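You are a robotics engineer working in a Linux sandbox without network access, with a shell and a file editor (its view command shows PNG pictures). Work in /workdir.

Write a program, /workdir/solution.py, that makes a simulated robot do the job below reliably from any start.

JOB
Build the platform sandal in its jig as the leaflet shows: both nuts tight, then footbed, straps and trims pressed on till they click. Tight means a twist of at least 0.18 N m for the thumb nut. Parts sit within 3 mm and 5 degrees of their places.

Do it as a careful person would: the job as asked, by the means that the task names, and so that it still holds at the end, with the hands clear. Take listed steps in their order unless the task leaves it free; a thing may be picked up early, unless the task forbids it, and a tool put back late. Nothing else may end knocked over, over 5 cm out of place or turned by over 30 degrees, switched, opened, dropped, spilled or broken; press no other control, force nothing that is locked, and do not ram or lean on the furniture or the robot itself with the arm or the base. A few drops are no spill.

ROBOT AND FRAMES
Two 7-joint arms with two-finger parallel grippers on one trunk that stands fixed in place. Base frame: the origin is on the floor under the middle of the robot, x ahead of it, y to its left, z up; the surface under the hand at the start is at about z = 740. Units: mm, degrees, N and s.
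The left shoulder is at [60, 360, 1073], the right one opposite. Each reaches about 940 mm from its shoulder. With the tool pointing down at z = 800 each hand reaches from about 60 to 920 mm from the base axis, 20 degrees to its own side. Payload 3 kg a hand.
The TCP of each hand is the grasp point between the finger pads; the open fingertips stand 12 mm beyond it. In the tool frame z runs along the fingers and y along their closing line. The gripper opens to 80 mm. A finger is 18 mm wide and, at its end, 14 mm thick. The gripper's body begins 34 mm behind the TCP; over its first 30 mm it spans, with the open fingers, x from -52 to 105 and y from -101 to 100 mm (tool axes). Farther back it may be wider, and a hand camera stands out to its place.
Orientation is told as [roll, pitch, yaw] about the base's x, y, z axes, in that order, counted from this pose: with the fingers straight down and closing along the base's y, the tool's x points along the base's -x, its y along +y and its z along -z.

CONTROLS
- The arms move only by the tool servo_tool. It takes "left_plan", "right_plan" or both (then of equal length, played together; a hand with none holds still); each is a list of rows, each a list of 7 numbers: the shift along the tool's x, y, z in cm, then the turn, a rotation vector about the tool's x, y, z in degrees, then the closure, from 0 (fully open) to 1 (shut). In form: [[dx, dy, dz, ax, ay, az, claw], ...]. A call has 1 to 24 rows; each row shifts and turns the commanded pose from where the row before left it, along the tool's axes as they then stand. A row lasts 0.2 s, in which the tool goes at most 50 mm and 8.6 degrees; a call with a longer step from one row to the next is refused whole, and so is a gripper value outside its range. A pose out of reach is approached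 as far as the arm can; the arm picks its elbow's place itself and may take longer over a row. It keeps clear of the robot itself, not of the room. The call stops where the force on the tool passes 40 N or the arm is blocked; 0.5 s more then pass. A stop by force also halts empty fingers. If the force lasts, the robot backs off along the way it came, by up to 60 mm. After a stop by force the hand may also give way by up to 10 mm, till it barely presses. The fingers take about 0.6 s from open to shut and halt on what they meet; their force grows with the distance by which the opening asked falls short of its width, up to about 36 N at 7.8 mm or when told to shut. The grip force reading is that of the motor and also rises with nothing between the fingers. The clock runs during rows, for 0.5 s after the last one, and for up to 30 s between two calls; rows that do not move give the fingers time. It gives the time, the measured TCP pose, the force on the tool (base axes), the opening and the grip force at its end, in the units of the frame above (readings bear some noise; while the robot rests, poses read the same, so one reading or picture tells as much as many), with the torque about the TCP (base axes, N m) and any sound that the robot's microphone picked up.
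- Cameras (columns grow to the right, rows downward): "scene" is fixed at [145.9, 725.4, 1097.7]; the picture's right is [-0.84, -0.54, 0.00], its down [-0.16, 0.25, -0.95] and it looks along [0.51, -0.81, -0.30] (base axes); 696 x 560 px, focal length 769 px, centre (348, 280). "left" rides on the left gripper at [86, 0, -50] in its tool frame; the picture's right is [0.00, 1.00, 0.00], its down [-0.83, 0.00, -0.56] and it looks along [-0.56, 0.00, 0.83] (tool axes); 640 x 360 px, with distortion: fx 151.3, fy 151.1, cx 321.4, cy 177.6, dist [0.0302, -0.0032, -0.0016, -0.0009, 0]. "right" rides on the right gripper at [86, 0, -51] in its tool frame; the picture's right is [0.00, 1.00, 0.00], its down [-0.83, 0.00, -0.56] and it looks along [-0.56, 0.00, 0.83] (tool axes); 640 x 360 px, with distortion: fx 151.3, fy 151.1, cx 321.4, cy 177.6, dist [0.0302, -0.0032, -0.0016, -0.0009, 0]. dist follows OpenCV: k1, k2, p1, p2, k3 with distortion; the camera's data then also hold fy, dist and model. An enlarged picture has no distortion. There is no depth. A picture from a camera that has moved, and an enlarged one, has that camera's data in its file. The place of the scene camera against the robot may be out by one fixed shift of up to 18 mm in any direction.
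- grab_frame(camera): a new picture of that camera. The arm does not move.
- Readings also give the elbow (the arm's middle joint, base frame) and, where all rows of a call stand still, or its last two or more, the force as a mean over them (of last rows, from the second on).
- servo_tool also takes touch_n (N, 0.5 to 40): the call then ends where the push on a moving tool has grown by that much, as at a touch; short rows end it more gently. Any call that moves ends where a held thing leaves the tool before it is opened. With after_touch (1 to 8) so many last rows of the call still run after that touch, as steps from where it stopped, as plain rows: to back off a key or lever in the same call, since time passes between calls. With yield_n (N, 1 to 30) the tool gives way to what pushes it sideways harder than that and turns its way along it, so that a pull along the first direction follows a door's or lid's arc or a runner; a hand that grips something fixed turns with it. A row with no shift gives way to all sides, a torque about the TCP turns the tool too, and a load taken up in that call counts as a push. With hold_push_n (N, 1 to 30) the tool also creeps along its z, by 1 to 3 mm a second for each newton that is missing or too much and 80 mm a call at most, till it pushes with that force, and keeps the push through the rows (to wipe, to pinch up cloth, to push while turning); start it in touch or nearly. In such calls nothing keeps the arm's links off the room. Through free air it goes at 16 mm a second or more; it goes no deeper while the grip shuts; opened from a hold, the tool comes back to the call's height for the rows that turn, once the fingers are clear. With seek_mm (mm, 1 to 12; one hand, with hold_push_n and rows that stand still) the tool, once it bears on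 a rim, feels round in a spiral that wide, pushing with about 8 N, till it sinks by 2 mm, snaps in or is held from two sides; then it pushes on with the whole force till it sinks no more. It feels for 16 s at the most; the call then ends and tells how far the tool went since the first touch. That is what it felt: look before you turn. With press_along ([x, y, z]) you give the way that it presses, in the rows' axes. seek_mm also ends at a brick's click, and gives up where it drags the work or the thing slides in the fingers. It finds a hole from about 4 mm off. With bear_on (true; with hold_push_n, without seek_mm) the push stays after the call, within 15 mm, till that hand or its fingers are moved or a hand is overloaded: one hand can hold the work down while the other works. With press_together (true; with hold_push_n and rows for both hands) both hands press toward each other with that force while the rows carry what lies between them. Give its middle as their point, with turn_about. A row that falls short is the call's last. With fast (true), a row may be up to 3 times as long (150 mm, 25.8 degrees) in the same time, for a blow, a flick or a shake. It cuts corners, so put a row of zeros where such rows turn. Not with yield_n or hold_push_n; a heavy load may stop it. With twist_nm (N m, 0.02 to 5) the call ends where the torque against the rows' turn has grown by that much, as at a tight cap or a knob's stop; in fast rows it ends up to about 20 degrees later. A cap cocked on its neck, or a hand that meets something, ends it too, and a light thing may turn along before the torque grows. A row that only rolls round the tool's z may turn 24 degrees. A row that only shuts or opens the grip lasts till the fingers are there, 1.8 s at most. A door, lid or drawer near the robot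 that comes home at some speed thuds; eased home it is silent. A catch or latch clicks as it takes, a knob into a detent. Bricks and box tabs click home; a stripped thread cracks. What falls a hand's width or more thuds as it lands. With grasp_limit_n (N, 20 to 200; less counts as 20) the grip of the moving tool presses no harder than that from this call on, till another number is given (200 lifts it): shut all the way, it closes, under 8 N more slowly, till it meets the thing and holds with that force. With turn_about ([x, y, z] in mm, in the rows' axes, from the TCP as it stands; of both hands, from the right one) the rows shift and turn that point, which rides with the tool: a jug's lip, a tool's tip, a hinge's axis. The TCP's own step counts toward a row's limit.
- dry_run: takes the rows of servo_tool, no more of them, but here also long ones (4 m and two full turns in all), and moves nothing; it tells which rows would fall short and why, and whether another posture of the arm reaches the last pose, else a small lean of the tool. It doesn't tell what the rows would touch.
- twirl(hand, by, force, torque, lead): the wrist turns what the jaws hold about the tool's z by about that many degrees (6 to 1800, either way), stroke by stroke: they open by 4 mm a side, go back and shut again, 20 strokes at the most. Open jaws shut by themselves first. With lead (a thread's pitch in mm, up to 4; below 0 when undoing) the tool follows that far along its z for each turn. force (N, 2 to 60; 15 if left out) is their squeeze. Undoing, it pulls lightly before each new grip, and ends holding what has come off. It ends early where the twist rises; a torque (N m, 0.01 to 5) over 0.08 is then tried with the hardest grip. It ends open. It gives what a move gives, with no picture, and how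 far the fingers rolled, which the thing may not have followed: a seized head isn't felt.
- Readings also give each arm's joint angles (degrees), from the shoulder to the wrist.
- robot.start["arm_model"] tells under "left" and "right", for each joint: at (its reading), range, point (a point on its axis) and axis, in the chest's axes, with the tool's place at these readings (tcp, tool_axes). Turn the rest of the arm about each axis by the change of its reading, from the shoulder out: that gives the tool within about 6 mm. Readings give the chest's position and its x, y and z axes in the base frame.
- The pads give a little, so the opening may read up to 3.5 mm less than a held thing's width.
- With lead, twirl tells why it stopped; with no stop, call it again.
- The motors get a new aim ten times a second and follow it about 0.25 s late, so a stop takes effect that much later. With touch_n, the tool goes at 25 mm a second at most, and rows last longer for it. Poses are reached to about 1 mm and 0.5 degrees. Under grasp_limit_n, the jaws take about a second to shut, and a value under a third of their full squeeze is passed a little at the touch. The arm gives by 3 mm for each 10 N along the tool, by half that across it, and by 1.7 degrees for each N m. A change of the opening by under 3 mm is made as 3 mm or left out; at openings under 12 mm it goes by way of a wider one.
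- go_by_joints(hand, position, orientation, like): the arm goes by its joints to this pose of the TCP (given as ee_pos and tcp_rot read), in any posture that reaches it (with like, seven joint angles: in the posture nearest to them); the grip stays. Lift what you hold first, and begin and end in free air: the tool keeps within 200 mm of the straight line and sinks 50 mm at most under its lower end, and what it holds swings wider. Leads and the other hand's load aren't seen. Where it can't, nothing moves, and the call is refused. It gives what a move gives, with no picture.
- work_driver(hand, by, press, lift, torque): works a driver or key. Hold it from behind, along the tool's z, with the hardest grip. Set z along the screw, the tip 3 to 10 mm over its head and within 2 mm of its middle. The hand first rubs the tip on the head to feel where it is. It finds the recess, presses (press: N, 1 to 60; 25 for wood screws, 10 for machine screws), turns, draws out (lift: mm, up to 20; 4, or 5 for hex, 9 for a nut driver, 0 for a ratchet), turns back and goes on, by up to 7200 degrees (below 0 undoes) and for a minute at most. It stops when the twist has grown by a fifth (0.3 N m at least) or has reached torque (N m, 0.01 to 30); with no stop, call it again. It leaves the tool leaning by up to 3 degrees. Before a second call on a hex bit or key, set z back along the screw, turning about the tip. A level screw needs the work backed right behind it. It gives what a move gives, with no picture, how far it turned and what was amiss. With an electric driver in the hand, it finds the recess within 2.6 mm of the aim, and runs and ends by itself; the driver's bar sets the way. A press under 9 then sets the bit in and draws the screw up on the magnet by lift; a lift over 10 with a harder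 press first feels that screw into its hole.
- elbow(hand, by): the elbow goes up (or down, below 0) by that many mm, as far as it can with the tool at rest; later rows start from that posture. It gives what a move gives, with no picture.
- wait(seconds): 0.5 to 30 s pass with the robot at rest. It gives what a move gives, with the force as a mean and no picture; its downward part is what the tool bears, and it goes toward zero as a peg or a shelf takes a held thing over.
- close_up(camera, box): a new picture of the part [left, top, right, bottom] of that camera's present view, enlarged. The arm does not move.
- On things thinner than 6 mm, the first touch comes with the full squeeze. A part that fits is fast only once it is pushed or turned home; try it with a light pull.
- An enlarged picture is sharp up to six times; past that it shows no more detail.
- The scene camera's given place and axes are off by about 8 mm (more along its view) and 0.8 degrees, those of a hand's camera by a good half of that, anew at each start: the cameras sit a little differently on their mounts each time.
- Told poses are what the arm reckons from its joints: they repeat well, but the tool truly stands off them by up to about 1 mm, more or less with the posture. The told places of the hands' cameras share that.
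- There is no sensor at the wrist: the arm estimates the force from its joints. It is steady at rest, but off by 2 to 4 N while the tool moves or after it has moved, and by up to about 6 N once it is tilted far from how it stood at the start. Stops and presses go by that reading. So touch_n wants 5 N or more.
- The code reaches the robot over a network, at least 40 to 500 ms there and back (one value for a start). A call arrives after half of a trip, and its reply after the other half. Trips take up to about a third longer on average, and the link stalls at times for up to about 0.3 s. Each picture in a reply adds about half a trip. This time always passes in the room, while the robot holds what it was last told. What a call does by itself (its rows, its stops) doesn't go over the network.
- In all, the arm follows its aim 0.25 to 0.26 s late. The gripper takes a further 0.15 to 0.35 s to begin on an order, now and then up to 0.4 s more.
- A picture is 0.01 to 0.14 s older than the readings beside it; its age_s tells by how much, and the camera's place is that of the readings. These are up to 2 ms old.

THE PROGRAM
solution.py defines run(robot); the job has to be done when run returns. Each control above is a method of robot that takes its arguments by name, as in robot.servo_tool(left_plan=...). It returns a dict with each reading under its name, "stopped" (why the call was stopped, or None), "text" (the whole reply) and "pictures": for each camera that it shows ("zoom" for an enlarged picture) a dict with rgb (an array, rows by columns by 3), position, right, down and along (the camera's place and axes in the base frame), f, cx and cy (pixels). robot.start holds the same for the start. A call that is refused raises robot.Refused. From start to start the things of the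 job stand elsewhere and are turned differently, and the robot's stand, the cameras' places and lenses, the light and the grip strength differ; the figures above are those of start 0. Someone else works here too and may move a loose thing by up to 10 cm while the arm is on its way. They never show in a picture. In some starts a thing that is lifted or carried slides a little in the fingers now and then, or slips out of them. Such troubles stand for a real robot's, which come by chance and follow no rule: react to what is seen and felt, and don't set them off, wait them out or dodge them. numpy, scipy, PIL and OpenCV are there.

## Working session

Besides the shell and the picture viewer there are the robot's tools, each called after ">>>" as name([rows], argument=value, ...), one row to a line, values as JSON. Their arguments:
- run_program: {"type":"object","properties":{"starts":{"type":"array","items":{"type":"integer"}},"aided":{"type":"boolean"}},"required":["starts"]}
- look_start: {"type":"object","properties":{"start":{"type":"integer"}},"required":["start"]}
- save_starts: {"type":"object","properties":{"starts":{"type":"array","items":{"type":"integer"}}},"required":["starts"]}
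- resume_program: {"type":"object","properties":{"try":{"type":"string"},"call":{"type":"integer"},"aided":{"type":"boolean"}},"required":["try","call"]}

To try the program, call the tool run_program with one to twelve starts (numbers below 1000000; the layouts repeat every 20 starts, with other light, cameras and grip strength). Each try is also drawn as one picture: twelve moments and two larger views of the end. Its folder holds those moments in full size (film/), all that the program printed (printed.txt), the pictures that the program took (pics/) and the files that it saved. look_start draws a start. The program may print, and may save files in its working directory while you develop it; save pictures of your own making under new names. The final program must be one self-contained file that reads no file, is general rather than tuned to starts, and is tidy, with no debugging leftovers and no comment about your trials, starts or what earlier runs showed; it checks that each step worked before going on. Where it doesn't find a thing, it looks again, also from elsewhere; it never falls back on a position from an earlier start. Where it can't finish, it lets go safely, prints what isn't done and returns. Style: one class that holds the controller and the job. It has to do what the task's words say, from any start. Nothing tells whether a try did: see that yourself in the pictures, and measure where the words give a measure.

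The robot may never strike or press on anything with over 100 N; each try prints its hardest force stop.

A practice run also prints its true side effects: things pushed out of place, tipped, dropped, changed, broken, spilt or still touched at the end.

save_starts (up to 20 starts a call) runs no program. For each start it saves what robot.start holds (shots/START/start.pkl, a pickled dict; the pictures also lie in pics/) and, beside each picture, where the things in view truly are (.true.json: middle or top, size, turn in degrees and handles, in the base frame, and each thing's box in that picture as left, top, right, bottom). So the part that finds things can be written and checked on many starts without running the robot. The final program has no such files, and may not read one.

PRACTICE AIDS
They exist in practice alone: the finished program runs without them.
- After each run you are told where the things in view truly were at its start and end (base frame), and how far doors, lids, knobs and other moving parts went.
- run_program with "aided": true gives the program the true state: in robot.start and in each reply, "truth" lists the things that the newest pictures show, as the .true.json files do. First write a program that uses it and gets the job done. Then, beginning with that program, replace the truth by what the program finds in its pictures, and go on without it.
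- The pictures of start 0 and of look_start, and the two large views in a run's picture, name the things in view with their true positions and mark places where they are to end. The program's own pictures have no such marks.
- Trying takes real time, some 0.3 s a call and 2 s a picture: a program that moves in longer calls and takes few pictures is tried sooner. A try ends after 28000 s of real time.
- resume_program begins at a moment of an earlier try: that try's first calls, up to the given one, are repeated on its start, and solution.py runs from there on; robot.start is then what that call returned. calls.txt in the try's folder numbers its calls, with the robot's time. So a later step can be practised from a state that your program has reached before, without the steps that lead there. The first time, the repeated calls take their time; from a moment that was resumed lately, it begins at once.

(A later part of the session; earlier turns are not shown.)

>>> run_program(starts=[57,49,53,54,40,41,44,46,50,52,55,59], aided=true)

```text
start 57: the program ran to its end; ended at 981 s after 451 calls; force stops 0; side effects: none; picture: runs/026_start57/film.png
truly, at the start (base frame, mm): platform layer middle [755.0, 210.0, 756.0], turned 0.0 degrees; platform layer middle [755.0, -260.0, 756.0], turned 0.0 degrees; platform layer middle [755.0, -370.0, 756.0], turned 0.0 degrees; platform layer middle [755.0, 100.0, 756.0], turned 0.0 degrees; platform layer middle [696.0, 341.0, 756.0], turned 177.0 degrees; thumb nut middle [754.0, 27.0, 755.0], turned 51.0 degrees; thumb nut middle [771.0, -187.0, 755.0], turned -175.0 degrees; sandal footbed middle [755.0, -480.0, 758.0], turned 0.0 degrees; toe strap middle [847.0, -39.0, 763.0], turned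 134.0 degrees; instep strap middle [834.0, -135.0, 763.0], turned 150.0 degrees; daisy trim middle [774.0, -42.0, 758.0], turned -100.0 degrees; strap button middle [777.0, -137.0, 757.0], turned -179.0 degrees; sandal outsole middle [680.0, -80.0, 789.0], turned -90.0 degrees; sandal project board middle [755.0, -80.0, 748.0], turned -90.0 degrees
truly, at the end (base frame, mm): platform layer middle [681.0, -79.0, 788.0], turned -90.0 degrees; platform layer middle [681.0, -79.0, 776.0], turned -90.0 degrees; platform layer middle [680.0, -80.0, 764.0], turned -91.0 degrees; platform layer middle [679.0, -79.0, 800.0], turned -91.0 degrees; platform layer middle [679.0, -79.0, 812.0], turned -91.0 degrees; thumb nut middle [681.0, 3.0, 823.0], turned -61.0 degrees; thumb nut middle [680.0, -101.0, 823.0], turned 31.0 degrees; sandal footbed middle [680.0, -79.0, 827.0], turned -91.0 degrees; toe strap middle [679.0, -139.0, 854.0], turned -91.0 degrees; instep strap middle [680.0, -49.0, 867.0], turned 89.0 degrees; daisy trim middle [679.0, -139.0, 886.0], turned 89.0 degrees; strap button middle [680.0, -49.0, 911.0], turned 90.0 degrees; napkin middle [741.0, 511.0, 756.0], its own corners [[877.0, 509.0, 741.0], [777.0, 469.0, 742.0], [651.0, 572.0, 741.0], [757.0, 633.0, 741.0]], 31% lying open; blue t-shirt middle [779.0, -695.0, 776.0], its own corners (two of the hem, then the upper outer ends) [[775.0, -616.0, 745.0], [783.0, -688.0, 745.0], [681.0, -744.0, 745.0], [856.0, -640.0, 745.0]], the middle of its top edge [756.0, -779.0, 749.0], 20% lying open; laundry tub middle [770.0, -692.0, 785.0], turned 0.0 degrees
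The sandal is built.
calls 451 clock 981.3 real 1533 cpu 81

start 49: the program ran to its end; ended at 1687 s after 778 calls; force stops 7, the hardest at 40 N; side effects: none; picture: runs/026_start49/film.png
truly, at the start (base frame, mm): platform layer middle [655.0, 160.0, 756.0], turned 0.0 degrees; platform layer middle [655.0, -310.0, 756.0], turned 0.0 degrees; platform layer middle [695.0, -423.0, 756.0], turned 178.0 degrees; platform layer middle [655.0, 50.0, 756.0], turned 0.0 degrees; platform layer middle [592.0, 307.0, 756.0], turned 167.0 degrees; thumb nut middle [653.0, -50.0, 755.0], turned 30.0 degrees; thumb nut middle [660.0, -228.0, 755.0], turned 59.0 degrees; sandal footbed middle [655.0, -530.0, 758.0], turned 0.0 degrees; toe strap middle [763.0, -72.0, 778.0], turned 0.0 degrees; instep strap middle [803.0, -168.0, 761.0], turned -22.0 degrees; daisy trim middle [673.0, -110.0, 758.0], turned -4.0 degrees; strap button middle [690.0, -158.0, 757.0], turned 90.0 degrees; napkin middle [640.0, 461.0, 756.0], its own corners [[776.0, 460.0, 741.0], [677.0, 420.0, 742.0], [550.0, 522.0, 741.0], [656.0, 583.0, 741.0]], 31% lying open; sandal outsole middle [580.0, -130.0, 789.0], turned -90.0 degrees; sandal project board middle [655.0, -130.0, 748.0], turned -90.0 degrees
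truly, at the end (base frame, mm): platform layer middle [580.0, -129.0, 764.0], turned -90.0 degrees; platform layer middle [581.0, -129.0, 800.0], turned -90.0 degrees; platform layer middle [580.0, -129.0, 788.0], turned -90.0 degrees; platform layer middle [580.0, -129.0, 776.0], turned -90.0 degrees; platform layer middle [581.0, -130.0, 812.0], turned -90.0 degrees; thumb nut middle [580.0, -152.0, 823.0], turned -18.0 degrees; thumb nut middle [581.0, -48.0, 823.0], turned -120.0 degrees; sandal footbed middle [580.0, -130.0, 827.0], turned -90.0 degrees; toe strap middle [580.0, -190.0, 854.0], turned -91.0 degrees; instep strap middle [580.0, -100.0, 867.0], turned 90.0 degrees; daisy trim middle [580.0, -190.0, 886.0], turned 180.0 degrees; strap button middle [580.0, -100.0, 911.0], turned 119.0 degrees; napkin middle [640.0, 461.0, 756.0], its own corners [[776.0, 460.0, 741.0], [677.0, 420.0, 742.0], [550.0, 522.0, 741.0], [656.0, 583.0, 741.0]], 31% lying open; blue t-shirt middle [680.0, -745.0, 776.0], its own corners (two of the hem, then the upper outer ends) [[675.0, -666.0, 745.0], [683.0, -738.0, 745.0], [581.0, -794.0, 745.0], [756.0, -690.0, 745.0]], the middle of its top edge [657.0, -829.0, 749.0], 20% lying open; laundry tub middle [670.0, -742.0, 785.0], turned 0.0 degrees
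Step 4: the nut has slipped out of the fingers.
Step 5: the blue layer does not sit as it should.
The sandal is built.
calls 778 clock 1686.4 real 2482 cpu 309

start 53: the program ran to its end; ended at 1464 s after 776 calls; force stops 9, the hardest at 40 N; side effects: none; picture: runs/026_start53/film.png
truly, at the start (base frame, mm): platform layer middle [655.0, 260.0, 756.0], turned 0.0 degrees; platform layer middle [655.0, -210.0, 756.0], turned 0.0 degrees; platform layer middle [655.0, -320.0, 756.0], turned 0.0 degrees; platform layer middle [655.0, 150.0, 756.0], turned 0.0 degrees; platform layer middle [675.0, 387.0, 756.0], turned -171.0 degrees; thumb nut middle [661.0, 69.0, 755.0], turned -66.0 degrees; thumb nut middle [676.0, -139.0, 755.0], turned 109.0 degrees; sandal footbed middle [615.0, -423.0, 758.0], turned 179.0 degrees; toe strap middle [791.0, 23.0, 763.0], turned 6.0 degrees; instep strap middle [755.0, -117.0, 763.0], turned 23.0 degrees; daisy trim middle [690.0, -2.0, 758.0], turned 90.0 degrees; strap button middle [660.0, -68.0, 757.0], turned -179.0 degrees; sandal outsole middle [580.0, -30.0, 789.0], turned -90.0 degrees; sandal project board middle [655.0, -30.0, 748.0], turned -90.0 degrees; sandal leaflet middle [929.0, -35.0, 873.0], turned -91.0 degrees; napkin middle [641.0, 561.0, 756.0], its own corners [[777.0, 559.0, 741.0], [677.0, 519.0, 742.0], [551.0, 622.0, 741.0], [657.0, 683.0, 741.0]], 31% lying open
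truly, at the end (base frame, mm): platform layer middle [580.0, -29.0, 788.0], turned -90.0 degrees; platform layer middle [581.0, -29.0, 800.0], turned -90.0 degrees; platform layer middle [581.0, -29.0, 764.0], turned -90.0 degrees; platform layer middle [580.0, -29.0, 776.0], turned -90.0 degrees; platform layer middle [490.0, 10.0, 754.0], turned -88.0 degrees; thumb nut middle [581.0, 52.0, 823.0], turned -120.0 degrees; thumb nut middle [580.0, -52.0, 823.0], turned -35.0 degrees; sandal footbed middle [581.0, -30.0, 827.0], turned -90.0 degrees; toe strap middle [581.0, -90.0, 854.0], turned -91.0 degrees; instep strap middle [581.0, 0.0, 867.0], turned 90.0 degrees; daisy trim middle [580.0, -90.0, 886.0], turned -90.0 degrees; strap button middle [581.0, 0.0, 911.0], turned -75.0 degrees; napkin middle [641.0, 561.0, 756.0], its own corners [[777.0, 559.0, 741.0], [677.0, 519.0, 742.0], [551.0, 622.0, 741.0], [657.0, 683.0, 741.0]], 31% lying open; blue t-shirt middle [679.0, -645.0, 776.0], its own corners (two of the hem, then the upper outer ends) [[675.0, -566.0, 745.0], [683.0, -638.0, 745.0], [581.0, -694.0, 745.0], [756.0, -590.0, 745.0]], the middle of its top edge [656.0, -729.0, 749.0], 20% lying open; laundry tub middle [670.0, -642.0, 785.0], turned 0.0 degrees
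Step 2: the yellow layer is not where it was.
Step 6: the nut would not go onto its seat.
The sandal is built.
calls 776 clock 1463.8 real 2523 cpu 217

start 54: the program ran to its end; ended at 1484 s after 739 calls; force stops 3, the hardest at 40 N; side effects: none; picture: runs/026_start54/film.png
truly, at the start (base frame, mm): platform layer middle [655.0, 210.0, 756.0], turned 0.0 degrees; platform layer middle [655.0, -260.0, 756.0], turned 0.0 degrees; platform layer middle [655.0, -370.0, 756.0], turned 0.0 degrees; platform layer middle [655.0, 100.0, 756.0], turned 0.0 degrees; platform layer middle [655.0, 320.0, 756.0], turned 0.0 degrees; thumb nut middle [667.0, 19.0, 755.0], turned -124.0 degrees; thumb nut middle [690.0, -170.0, 755.0], turned 90.0 degrees; sandal footbed middle [636.0, -484.0, 758.0], turned -175.0 degrees; toe strap middle [763.0, -22.0, 778.0], turned 0.0 degrees; instep strap middle [769.0, -118.0, 763.0], turned -40.0 degrees; daisy trim middle [663.0, -59.0, 758.0], turned -24.0 degrees; strap button middle [666.0, -128.0, 757.0], turned 7.0 degrees; sandal outsole middle [580.0, -80.0, 789.0], turned -90.0 degrees; sandal project board middle [655.0, -80.0, 748.0], turned -90.0 degrees; napkin middle [641.0, 511.0, 756.0], its own corners [[777.0, 509.0, 741.0], [677.0, 469.0, 742.0], [551.0, 572.0, 741.0], [657.0, 633.0, 741.0]], 31% lying open
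truly, at the end (base frame, mm): platform layer middle [581.0, -78.0, 788.0], turned -90.0 degrees; platform layer middle [582.0, -78.0, 800.0], turned -90.0 degrees; platform layer middle [580.0, -78.0, 764.0], turned -90.0 degrees; platform layer middle [581.0, -78.0, 776.0], turned -90.0 degrees; platform layer middle [581.0, -78.0, 812.0], turned -90.0 degrees; thumb nut middle [581.0, -101.0, 823.0], turned 114.0 degrees; thumb nut middle [581.0, 3.0, 823.0], turned -31.0 degrees; sandal footbed middle [581.0, -79.0, 827.0], turned -91.0 degrees; toe strap middle [580.0, -139.0, 854.0], turned -91.0 degrees; instep strap middle [581.0, -49.0, 867.0], turned 89.0 degrees; daisy trim middle [580.0, -139.0, 886.0], turned -136.0 degrees; strap button middle [581.0, -49.0, 911.0], turned -122.0 degrees; napkin middle [641.0, 511.0, 756.0], its own corners [[777.0, 509.0, 741.0], [677.0, 469.0, 742.0], [551.0, 572.0, 741.0], [657.0, 633.0, 741.0]], 31% lying open; blue t-shirt middle [679.0, -695.0, 776.0], its own corners (two of the hem, then the upper outer ends) [[675.0, -616.0, 745.0], [683.0, -688.0, 745.0], [581.0, -744.0, 745.0], [756.0, -640.0, 745.0]], the middle of its top edge [656.0, -779.0, 749.0], 20% lying open; laundry tub middle [670.0, -692.0, 785.0], turned 0.0 degrees
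Step 5: the left arm did not get through (stopped in row 6 (left hand): the held thing left the tool; the commanded pose is now the measured one).
Step 5: the blue layer has slipped out of the fingers.
Step 12: the button did not click home.
Step 12: the button did not click home.
Step 12: the button did not click home.
The sandal is built.
calls 739 clock 1483.7 real 2468 cpu 232

start 40: the program ran to its end; ended at 1082 s after 500 calls; force stops 0; side effects: none; picture: runs/026_start40/film.png
truly, at the start (base frame, mm): platform layer middle [655.0, 210.0, 756.0], turned 0.0 degrees; platform layer middle [655.0, -260.0, 756.0], turned 0.0 degrees; platform layer middle [655.0, -370.0, 756.0], turned 0.0 degrees; platform layer middle [655.0, 100.0, 756.0], turned 0.0 degrees; platform layer middle [655.0, 320.0, 756.0], turned 0.0 degrees; thumb nut middle [690.0, 10.0, 755.0], turned 90.0 degrees; thumb nut middle [690.0, -170.0, 755.0], turned 90.0 degrees; sandal footbed middle [655.0, -480.0, 758.0], turned 0.0 degrees; toe strap middle [796.0, -21.0, 763.0], turned -24.0 degrees; instep strap middle [773.0, -100.0, 763.0], turned -179.0 degrees; daisy trim middle [690.0, -52.0, 758.0], turned 90.0 degrees; strap button middle [646.0, -154.0, 757.0], turned 84.0 degrees; sandal outsole middle [580.0, -80.0, 789.0], turned -90.0 degrees; sandal project board middle [655.0, -80.0, 748.0], turned -90.0 degrees; napkin middle [641.0, 511.0, 756.0], its own corners [[777.0, 509.0, 741.0], [677.0, 469.0, 742.0], [551.0, 572.0, 741.0], [657.0, 633.0, 741.0]], 31% lying open
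truly, at the end (base frame, mm): platform layer middle [580.0, -80.0, 788.0], turned -91.0 degrees; platform layer middle [581.0, -80.0, 776.0], turned -90.0 degrees; platform layer middle [580.0, -80.0, 764.0], turned -91.0 degrees; platform layer middle [581.0, -80.0, 800.0], turned -91.0 degrees; platform layer middle [581.0, -80.0, 812.0], turned -90.0 degrees; thumb nut middle [581.0, 3.0, 823.0], turned 117.0 degrees; thumb nut middle [580.0, -101.0, 823.0], turned -62.0 degrees; sandal footbed middle [580.0, -79.0, 827.0], turned -91.0 degrees; toe strap middle [579.0, -139.0, 854.0], turned -91.0 degrees; instep strap middle [581.0, -49.0, 867.0], turned 89.0 degrees; daisy trim middle [579.0, -139.0, 886.0], turned -92.0 degrees; strap button middle [581.0, -49.0, 911.0], turned 111.0 degrees; napkin middle [641.0, 511.0, 756.0], its own corners [[777.0, 509.0, 741.0], [677.0, 469.0, 742.0], [551.0, 572.0, 741.0], [657.0, 633.0, 741.0]], 31% lying open; blue t-shirt middle [679.0, -695.0, 776.0], its own corners (two of the hem, then the upper outer ends) [[675.0, -616.0, 745.0], [683.0, -688.0, 745.0], [581.0, -744.0, 745.0], [756.0, -640.0, 745.0]], the middle of its top edge [656.0, -779.0, 749.0], 20% lying open; laundry tub middle [670.0, -692.0, 785.0], turned 0.0 degrees
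The sandal is built.
calls 500 clock 1082.0 real 1682 cpu 122

start 41: the program ran to its end; ended at 1198 s after 491 calls; force stops 0; side effects: none; picture: runs/026_start41/film.png
truly, at the start (base frame, mm): platform layer middle [655.0, 210.0, 756.0], turned 0.0 degrees; platform layer middle [655.0, -260.0, 756.0], turned 0.0 degrees; platform layer middle [655.0, -370.0, 756.0], turned 0.0 degrees; platform layer middle [655.0, 100.0, 756.0], turned 0.0 degrees; platform layer middle [682.0, 325.0, 756.0], turned 179.0 degrees; thumb nut middle [690.0, 10.0, 755.0], turned 90.0 degrees; thumb nut middle [690.0, -170.0, 755.0], turned 90.0 degrees; sandal footbed middle [655.0, -480.0, 758.0], turned 0.0 degrees; toe strap middle [776.0, -42.0, 763.0], turned -50.0 degrees; instep strap middle [763.0, -111.0, 763.0], turned -108.0 degrees; daisy trim middle [690.0, -52.0, 758.0], turned 90.0 degrees; strap button middle [668.0, -104.0, 757.0], turned 0.0 degrees; sandal outsole middle [580.0, -80.0, 789.0], turned -90.0 degrees; sandal project board middle [655.0, -80.0, 748.0], turned -90.0 degrees; napkin middle [641.0, 511.0, 756.0], its own corners [[777.0, 509.0, 741.0], [677.0, 469.0, 742.0], [551.0, 572.0, 741.0], [657.0, 633.0, 741.0]], 31% lying open
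truly, at the end (base frame, mm): platform layer middle [580.0, -81.0, 788.0], turned -90.0 degrees; platform layer middle [580.0, -81.0, 800.0], turned -90.0 degrees; platform layer middle [580.0, -80.0, 764.0], turned -90.0 degrees; platform layer middle [579.0, -80.0, 776.0], turned -90.0 degrees; platform layer middle [580.0, -81.0, 812.0], turned -90.0 degrees; thumb nut middle [580.0, 2.0, 823.0], turned -30.0 degrees; thumb nut middle [580.0, -102.0, 823.0], turned -90.0 degrees; sandal footbed middle [580.0, -80.0, 827.0], turned -90.0 degrees; toe strap middle [579.0, -140.0, 854.0], turned -90.0 degrees; instep strap middle [580.0, -50.0, 867.0], turned 89.0 degrees; daisy trim middle [579.0, -140.0, 886.0], turned -91.0 degrees; strap button middle [580.0, -50.0, 911.0], turned 72.0 degrees; napkin middle [641.0, 511.0, 756.0], its own corners [[777.0, 509.0, 741.0], [677.0, 469.0, 742.0], [551.0, 572.0, 741.0], [657.0, 633.0, 741.0]], 31% lying open; blue t-shirt middle [679.0, -695.0, 776.0], its own corners (two of the hem, then the upper outer ends) [[675.0, -616.0, 745.0], [683.0, -688.0, 745.0], [581.0, -744.0, 745.0], [756.0, -640.0, 745.0]], the middle of its top edge [656.0, -779.0, 749.0], 20% lying open; laundry tub middle [670.0, -692.0, 785.0], turned 0.0 degrees
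Step 10: the instep strap has slipped out of the fingers.
The sandal is built.
calls 491 clock 1197.5 real 1871 cpu 141

start 44: the program ran to its end; ended at 1258 s after 559 calls; force stops 0; side effects: none; picture: runs/026_start44/film.png
truly, at the start (base frame, mm): platform layer middle [655.0, 160.0, 756.0], turned 0.0 degrees; platform layer middle [655.0, -310.0, 756.0], turned 0.0 degrees; platform layer middle [655.0, -420.0, 756.0], turned 0.0 degrees; platform layer middle [655.0, 50.0, 756.0], turned 0.0 degrees; platform layer middle [655.0, 270.0, 756.0], turned 0.0 degrees; thumb nut middle [690.0, -40.0, 755.0], turned 90.0 degrees; thumb nut middle [661.0, -224.0, 755.0], turned 88.0 degrees; sandal footbed middle [655.0, -530.0, 758.0], turned 0.0 degrees; toe strap middle [763.0, -72.0, 778.0], turned 0.0 degrees; instep strap middle [770.0, -151.0, 763.0], turned -96.0 degrees; daisy trim middle [657.0, -108.0, 758.0], turned 165.0 degrees; strap button middle [690.0, -158.0, 757.0], turned 90.0 degrees; sandal outsole middle [580.0, -130.0, 789.0], turned -90.0 degrees; sandal project board middle [655.0, -130.0, 748.0], turned -90.0 degrees; napkin middle [640.0, 461.0, 756.0], its own corners [[776.0, 460.0, 741.0], [677.0, 420.0, 742.0], [550.0, 522.0, 741.0], [656.0, 583.0, 741.0]], 31% lying open
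truly, at the end (base frame, mm): platform layer middle [580.0, -129.0, 788.0], turned -90.0 degrees; platform layer middle [580.0, -129.0, 800.0], turned -91.0 degrees; platform layer middle [580.0, -129.0, 764.0], turned -90.0 degrees; platform layer middle [580.0, -129.0, 776.0], turned -90.0 degrees; platform layer middle [581.0, -129.0, 812.0], turned -91.0 degrees; thumb nut middle [580.0, -151.0, 823.0], turned -112.0 degrees; thumb nut middle [581.0, -47.0, 823.0], turned 34.0 degrees; sandal footbed middle [580.0, -129.0, 827.0], turned -91.0 degrees; toe strap middle [579.0, -189.0, 854.0], turned -91.0 degrees; instep strap middle [581.0, -99.0, 867.0], turned 89.0 degrees; daisy trim middle [579.0, -189.0, 886.0], turned -90.0 degrees; strap button middle [581.0, -99.0, 911.0], turned 14.0 degrees; napkin middle [640.0, 461.0, 756.0], its own corners [[776.0, 460.0, 741.0], [677.0, 420.0, 742.0], [550.0, 522.0, 741.0], [656.0, 583.0, 741.0]], 31% lying open; blue t-shirt middle [680.0, -745.0, 776.0], its own corners (two of the hem, then the upper outer ends) [[675.0, -666.0, 745.0], [683.0, -738.0, 745.0], [581.0, -794.0, 745.0], [756.0, -690.0, 745.0]], the middle of its top edge [657.0, -829.0, 749.0], 20% lying open; laundry tub middle [670.0, -742.0, 785.0], turned 0.0 degrees
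Step 5: the blue layer is not where it was.
The sandal is built.
calls 559 clock 1257.7 real 1945 cpu 187

start 46: the program ran to its end; ended at 1223 s after 540 calls; force stops 0; side effects: none; picture: runs/026_start46/film.png
truly, at the start (base frame, mm): platform layer middle [655.0, 160.0, 756.0], turned 0.0 degrees; platform layer middle [655.0, -310.0, 756.0], turned 0.0 degrees; platform layer middle [655.0, -420.0, 756.0], turned 0.0 degrees; platform layer middle [655.0, 50.0, 756.0], turned 0.0 degrees; platform layer middle [716.0, 308.0, 756.0], turned -173.0 degrees; thumb nut middle [661.0, -46.0, 755.0], turned -21.0 degrees; thumb nut middle [676.0, -215.0, 755.0], turned 150.0 degrees; sandal footbed middle [655.0, -530.0, 758.0], turned 0.0 degrees; toe strap middle [763.0, -72.0, 778.0], turned 0.0 degrees; instep strap middle [796.0, -212.0, 763.0], turned -5.0 degrees; daisy trim middle [690.0, -102.0, 758.0], turned 90.0 degrees; strap button middle [690.0, -158.0, 757.0], turned 90.0 degrees; sandal outsole middle [580.0, -130.0, 789.0], turned -90.0 degrees; sandal project board middle [655.0, -130.0, 748.0], turned -90.0 degrees; napkin middle [640.0, 461.0, 756.0], its own corners [[776.0, 460.0, 741.0], [677.0, 420.0, 742.0], [550.0, 522.0, 741.0], [656.0, 583.0, 741.0]], 31% lying open
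truly, at the end (base frame, mm): platform layer middle [580.0, -132.0, 788.0], turned -91.0 degrees; platform layer middle [580.0, -132.0, 776.0], turned -91.0 degrees; platform layer middle [580.0, -132.0, 764.0], turned -91.0 degrees; platform layer middle [580.0, -132.0, 800.0], turned -91.0 degrees; platform layer middle [580.0, -131.0, 812.0], turned -91.0 degrees; thumb nut middle [581.0, -49.0, 823.0], turned -83.0 degrees; thumb nut middle [580.0, -153.0, 823.0], turned -42.0 degrees; sandal footbed middle [580.0, -131.0, 827.0], turned -90.0 degrees; toe strap middle [580.0, -191.0, 854.0], turned -91.0 degrees; instep strap middle [581.0, -101.0, 867.0], turned 90.0 degrees; daisy trim middle [638.0, -108.0, 758.0], turned 89.0 degrees; strap button middle [566.0, -346.0, 757.0], turned 61.0 degrees; napkin middle [640.0, 461.0, 756.0], its own corners [[776.0, 460.0, 741.0], [677.0, 420.0, 742.0], [550.0, 522.0, 741.0], [656.0, 583.0, 741.0]], 31% lying open; blue t-shirt middle [680.0, -745.0, 776.0], its own corners (two of the hem, then the upper outer ends) [[675.0, -666.0, 745.0], [683.0, -738.0, 745.0], [581.0, -794.0, 745.0], [756.0, -690.0, 745.0]], the middle of its top edge [657.0, -829.0, 749.0], 20% lying open; laundry tub middle [670.0, -742.0, 785.0], turned 0.0 degrees
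Step 11: the daisy is not where it was.
Step 11: no hand can take the daisy where it lies.
Step 11: no hand can take the daisy where it lies.
Step 11: no hand can take the daisy where it lies.
Step 11: no hand can take the daisy where it lies.
Not fitted: daisy, button.
calls 540 clock 1223.1 real 1814 cpu 150

start 50: the program ran to its end; ended at 1415 s after 652 calls; force stops 8, the hardest at 40 N; side effects: none; picture: runs/026_start50/film.png
truly, at the start (base frame, mm): platform layer middle [655.0, 260.0, 756.0], turned 0.0 degrees; platform layer middle [655.0, -210.0, 756.0], turned 0.0 degrees; platform layer middle [655.0, -320.0, 756.0], turned 0.0 degrees; platform layer middle [655.0, 150.0, 756.0], turned 0.0 degrees; platform layer middle [655.0, 370.0, 756.0], turned 0.0 degrees; thumb nut middle [697.0, 66.0, 755.0], turned 99.0 degrees; thumb nut middle [676.0, -117.0, 755.0], turned 0.0 degrees; sandal footbed middle [655.0, -430.0, 758.0], turned 0.0 degrees; toe strap middle [763.0, 28.0, 778.0], turned 0.0 degrees; instep strap middle [782.0, -74.0, 763.0], turned -7.0 degrees; daisy trim middle [690.0, -2.0, 758.0], turned 90.0 degrees; strap button middle [690.0, -58.0, 757.0], turned 90.0 degrees; sandal outsole middle [580.0, -30.0, 789.0], turned -90.0 degrees; sandal project board middle [655.0, -30.0, 748.0], turned -90.0 degrees; sandal leaflet middle [925.0, -48.0, 873.0], turned -90.0 degrees; napkin middle [640.0, 561.0, 756.0], its own corners [[776.0, 560.0, 741.0], [677.0, 520.0, 742.0], [550.0, 622.0, 741.0], [656.0, 683.0, 741.0]], 31% lying open
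truly, at the end (base frame, mm): platform layer middle [581.0, -29.0, 788.0], turned -90.0 degrees; platform layer middle [581.0, -29.0, 776.0], turned -90.0 degrees; platform layer middle [580.0, -29.0, 764.0], turned -90.0 degrees; platform layer middle [581.0, -29.0, 800.0], turned -90.0 degrees; platform layer middle [581.0, -29.0, 812.0], turned -90.0 degrees; thumb nut middle [581.0, 53.0, 823.0], turned -50.0 degrees; thumb nut middle [581.0, -51.0, 823.0], turned 12.0 degrees; sandal footbed middle [581.0, -29.0, 827.0], turned -91.0 degrees; toe strap middle [580.0, -89.0, 854.0], turned -91.0 degrees; instep strap middle [581.0, 1.0, 867.0], turned 89.0 degrees; daisy trim middle [580.0, -89.0, 886.0], turned 44.0 degrees; strap button middle [581.0, 1.0, 911.0], turned -19.0 degrees; napkin middle [640.0, 561.0, 756.0], its own corners [[776.0, 560.0, 741.0], [677.0, 520.0, 742.0], [550.0, 622.0, 741.0], [656.0, 683.0, 741.0]], 31% lying open; blue t-shirt middle [680.0, -645.0, 776.0], its own corners (two of the hem, then the upper outer ends) [[675.0, -566.0, 745.0], [683.0, -638.0, 745.0], [581.0, -694.0, 745.0], [756.0, -590.0, 745.0]], the middle of its top edge [657.0, -729.0, 749.0], 20% lying open; laundry tub middle [670.0, -642.0, 785.0], turned 0.0 degrees
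Step 5: the blue layer does not sit as it should.
Step 5: the right arm did not get through (stopped in row 2 (right hand): the force on the tool passed its limit at 40 N (the readings are from after the stop); the commanded pose is now the measured one).
Step 5: the blue layer does not sit as it should.
Step 6: the nut is not where it was.
The sandal is built.
calls 652 clock 1415.0 real 2090 cpu 209

start 52: the program ran to its end; ended at 1416 s after 601 calls; force stops 0; side effects: none; picture: runs/026_start52/film.png
truly, at the start (base frame, mm): platform layer middle [655.0, 210.0, 756.0], turned 0.0 degrees; platform layer middle [655.0, -260.0, 756.0], turned 0.0 degrees; platform layer middle [655.0, -370.0, 756.0], turned 0.0 degrees; platform layer middle [655.0, 100.0, 756.0], turned 0.0 degrees; platform layer middle [705.0, 333.0, 756.0], turned -3.0 degrees; thumb nut middle [652.0, 11.0, 755.0], turned 30.0 degrees; thumb nut middle [666.0, -162.0, 755.0], turned -94.0 degrees; sandal footbed middle [655.0, -480.0, 758.0], turned 0.0 degrees; toe strap middle [767.0, 26.0, 763.0], turned 110.0 degrees; instep strap middle [737.0, -125.0, 763.0], turned -110.0 degrees; daisy trim middle [690.0, -52.0, 758.0], turned 90.0 degrees; strap button middle [648.0, -105.0, 757.0], turned -76.0 degrees; sandal outsole middle [580.0, -80.0, 789.0], turned -90.0 degrees; sandal project board middle [655.0, -80.0, 748.0], turned -90.0 degrees; napkin middle [640.0, 511.0, 756.0], its own corners [[776.0, 510.0, 741.0], [677.0, 470.0, 742.0], [550.0, 572.0, 741.0], [656.0, 633.0, 741.0]], 31% lying open
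truly, at the end (base frame, mm): platform layer middle [580.0, -79.0, 788.0], turned -91.0 degrees; platform layer middle [580.0, -79.0, 800.0], turned -91.0 degrees; platform layer middle [581.0, -79.0, 764.0], turned -90.0 degrees; platform layer middle [580.0, -78.0, 776.0], turned -91.0 degrees; platform layer middle [580.0, -78.0, 812.0], turned -90.0 degrees; thumb nut middle [581.0, 3.0, 823.0], turned -71.0 degrees; thumb nut middle [581.0, -101.0, 823.0], turned -48.0 degrees; sandal footbed middle [581.0, -79.0, 827.0], turned -90.0 degrees; toe strap middle [580.0, -139.0, 854.0], turned -91.0 degrees; instep strap middle [581.0, -49.0, 867.0], turned 90.0 degrees; daisy trim middle [580.0, -139.0, 886.0], turned -91.0 degrees; strap button middle [581.0, -49.0, 911.0], turned -9.0 degrees; napkin middle [640.0, 511.0, 756.0], its own corners [[776.0, 510.0, 741.0], [677.0, 470.0, 742.0], [550.0, 572.0, 741.0], [656.0, 633.0, 741.0]], 31% lying open; blue t-shirt middle [680.0, -695.0, 776.0], its own corners (two of the hem, then the upper outer ends) [[675.0, -616.0, 745.0], [683.0, -688.0, 745.0], [581.0, -744.0, 745.0], [756.0, -640.0, 745.0]], the middle of its top edge [657.0, -779.0, 749.0], 20% lying open; laundry tub middle [670.0, -692.0, 785.0], turned 0.0 degrees
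Step 3: the blue layer is not where it was.
Step 12: the button did not click home.
The sandal is built.
calls 601 clock 1415.5 real 2067 cpu 245

start 55: the program ran to its end; ended at 1179 s after 583 calls; force stops 0; side effects: none; picture: runs/026_start55/film.png
truly, at the start (base frame, mm): platform layer middle [705.0, 210.0, 756.0], turned 0.0 degrees; platform layer middle [705.0, -260.0, 756.0], turned 0.0 degrees; platform layer middle [705.0, -370.0, 756.0], turned 0.0 degrees; platform layer middle [705.0, 100.0, 756.0], turned 0.0 degrees; platform layer middle [705.0, 320.0, 756.0], turned 0.0 degrees; thumb nut middle [713.0, -6.0, 755.0], turned 137.0 degrees; thumb nut middle [746.0, -152.0, 755.0], turned 41.0 degrees; sandal footbed middle [705.0, -480.0, 758.0], turned 0.0 degrees; toe strap middle [828.0, 15.0, 763.0], turned -90.0 degrees; instep strap middle [817.0, -109.0, 763.0], turned 79.0 degrees; daisy trim middle [743.0, -70.0, 758.0], turned -109.0 degrees; strap button middle [868.0, -317.0, 747.0], turned -60.0 degrees; sandal outsole middle [630.0, -80.0, 789.0], turned -90.0 degrees; napkin middle [691.0, 511.0, 756.0], its own corners [[827.0, 509.0, 741.0], [727.0, 469.0, 742.0], [601.0, 572.0, 741.0], [707.0, 633.0, 741.0]], 31% lying open; sandal project board middle [705.0, -80.0, 748.0], turned -90.0 degrees
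truly, at the end (base frame, mm): platform layer middle [631.0, -80.0, 764.0], turned -90.0 degrees; platform layer middle [631.0, -80.0, 776.0], turned -90.0 degrees; platform layer middle [631.0, -80.0, 788.0], turned -90.0 degrees; platform layer middle [631.0, -80.0, 800.0], turned -90.0 degrees; platform layer middle [631.0, -80.0, 812.0], turned -90.0 degrees; thumb nut middle [631.0, 2.0, 823.0], turned 27.0 degrees; thumb nut middle [631.0, -102.0, 823.0], turned -101.0 degrees; sandal footbed middle [631.0, -80.0, 827.0], turned -91.0 degrees; toe strap middle [630.0, -140.0, 854.0], turned -91.0 degrees; instep strap middle [632.0, -50.0, 867.0], turned 89.0 degrees; daisy trim middle [630.0, -140.0, 886.0], turned 88.0 degrees; strap button middle [632.0, -50.0, 911.0], turned -139.0 degrees; napkin middle [691.0, 511.0, 756.0], its own corners [[827.0, 509.0, 741.0], [727.0, 469.0, 742.0], [601.0, 572.0, 741.0], [707.0, 633.0, 741.0]], 31% lying open; blue t-shirt middle [729.0, -695.0, 776.0], its own corners (two of the hem, then the upper outer ends) [[725.0, -616.0, 745.0], [733.0, -688.0, 745.0], [631.0, -744.0, 745.0], [806.0, -640.0, 745.0]], the middle of its top edge [706.0, -779.0, 749.0], 20% lying open; laundry tub middle [720.0, -692.0, 785.0], turned 0.0 degrees
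Step 1: the blue layer has slipped out of the fingers.
Step 10: the instep strap has slipped out of the fingers.
The sandal is built.
calls 583 clock 1178.5 real 1812 cpu 144

start 59: the program ran to its end; ended at 1050 s after 477 calls; force stops 0; side effects: none; picture: runs/026_start59/film.png
truly, at the start (base frame, mm): platform layer middle [655.0, 160.0, 756.0], turned 0.0 degrees; platform layer middle [655.0, -310.0, 756.0], turned 0.0 degrees; platform layer middle [655.0, -420.0, 756.0], turned 0.0 degrees; platform layer middle [655.0, 50.0, 756.0], turned 0.0 degrees; platform layer middle [655.0, 270.0, 756.0], turned 0.0 degrees; thumb nut middle [690.0, -40.0, 755.0], turned 90.0 degrees; thumb nut middle [690.0, -220.0, 755.0], turned 90.0 degrees; sandal footbed middle [622.0, -557.0, 758.0], turned 1.0 degrees; toe strap middle [770.0, -28.0, 763.0], turned 96.0 degrees; instep strap middle [755.0, -90.0, 763.0], turned -59.0 degrees; daisy trim middle [690.0, -102.0, 758.0], turned 90.0 degrees; strap button middle [651.0, -172.0, 757.0], turned 12.0 degrees; sandal outsole middle [580.0, -130.0, 789.0], turned -90.0 degrees; sandal project board middle [655.0, -130.0, 748.0], turned -90.0 degrees; napkin middle [640.0, 461.0, 756.0], its own corners [[776.0, 460.0, 741.0], [677.0, 420.0, 742.0], [550.0, 522.0, 741.0], [656.0, 583.0, 741.0]], 31% lying open
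truly, at the end (base frame, mm): platform layer middle [580.0, -130.0, 788.0], turned -91.0 degrees; platform layer middle [580.0, -130.0, 776.0], turned -91.0 degrees; platform layer middle [580.0, -130.0, 764.0], turned -91.0 degrees; platform layer middle [581.0, -130.0, 800.0], turned -91.0 degrees; platform layer middle [581.0, -131.0, 812.0], turned -90.0 degrees; thumb nut middle [581.0, -48.0, 823.0], turned 167.0 degrees; thumb nut middle [580.0, -152.0, 823.0], turned -10.0 degrees; sandal footbed middle [580.0, -130.0, 827.0], turned -91.0 degrees; toe strap middle [580.0, -190.0, 854.0], turned -91.0 degrees; instep strap middle [580.0, -100.0, 867.0], turned 89.0 degrees; daisy trim middle [580.0, -190.0, 886.0], turned -90.0 degrees; strap button middle [580.0, -100.0, 911.0], turned -31.0 degrees; napkin middle [640.0, 461.0, 756.0], its own corners [[776.0, 460.0, 741.0], [677.0, 420.0, 742.0], [550.0, 522.0, 741.0], [656.0, 583.0, 741.0]], 31% lying open; blue t-shirt middle [680.0, -745.0, 776.0], its own corners (two of the hem, then the upper outer ends) [[675.0, -666.0, 745.0], [683.0, -738.0, 745.0], [581.0, -794.0, 745.0], [756.0, -690.0, 745.0]], the middle of its top edge [657.0, -829.0, 749.0], 20% lying open; laundry tub middle [670.0, -742.0, 785.0], turned 0.0 degrees
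The sandal is built.
calls 477 clock 1050.3 real 1690 cpu 129
```

```bash
cd /workdir; ls; ls dev; wc -l src/*; ls runs | tail -30
```

```text
__pycache__
dev
last.py
lay.py
mont.py
pics
runs
shots
solution.py
src
start0
all20.sh
base0.py
bias.py
build.sh
cal1.pkl
cal1.py
drageval.py
drops.py
env.py
exp1.py
fake.py
fitstrap.py
full.py
hb.py
hops.py
off.py
outline_pts.npy
posture.py
res.py
settleeval.py
shp.py
shp2.py
shp3.py
shp4.py
sil.py
soles.py
strapeval.py
strapmc.py
sub.py
t1.py
t2.py
t3.py
t4.py
tr.py
vt.py
why.py
wrap.py
  340 src/a_shapes.py
  159 src/b_robot.py
  175 src/c_vision.py
   70 src/d_find.py
  205 src/e_scan.py
  219 src/f_plan.py
  361 src/g_job.py
 1529 total
023_start38
023_start39
024_start22
024_start25
024_start28
024_start29
024_start31
024_start33
024_start34
024_start37
025_start22
025_start25
025_start28
025_start29
025_start31
025_start33
025_start34
025_start37
026_start40
026_start41
026_start44
026_start46
026_start49
026_start50
026_start52
026_start53
026_start54
026_start55
026_start57
026_start59
```

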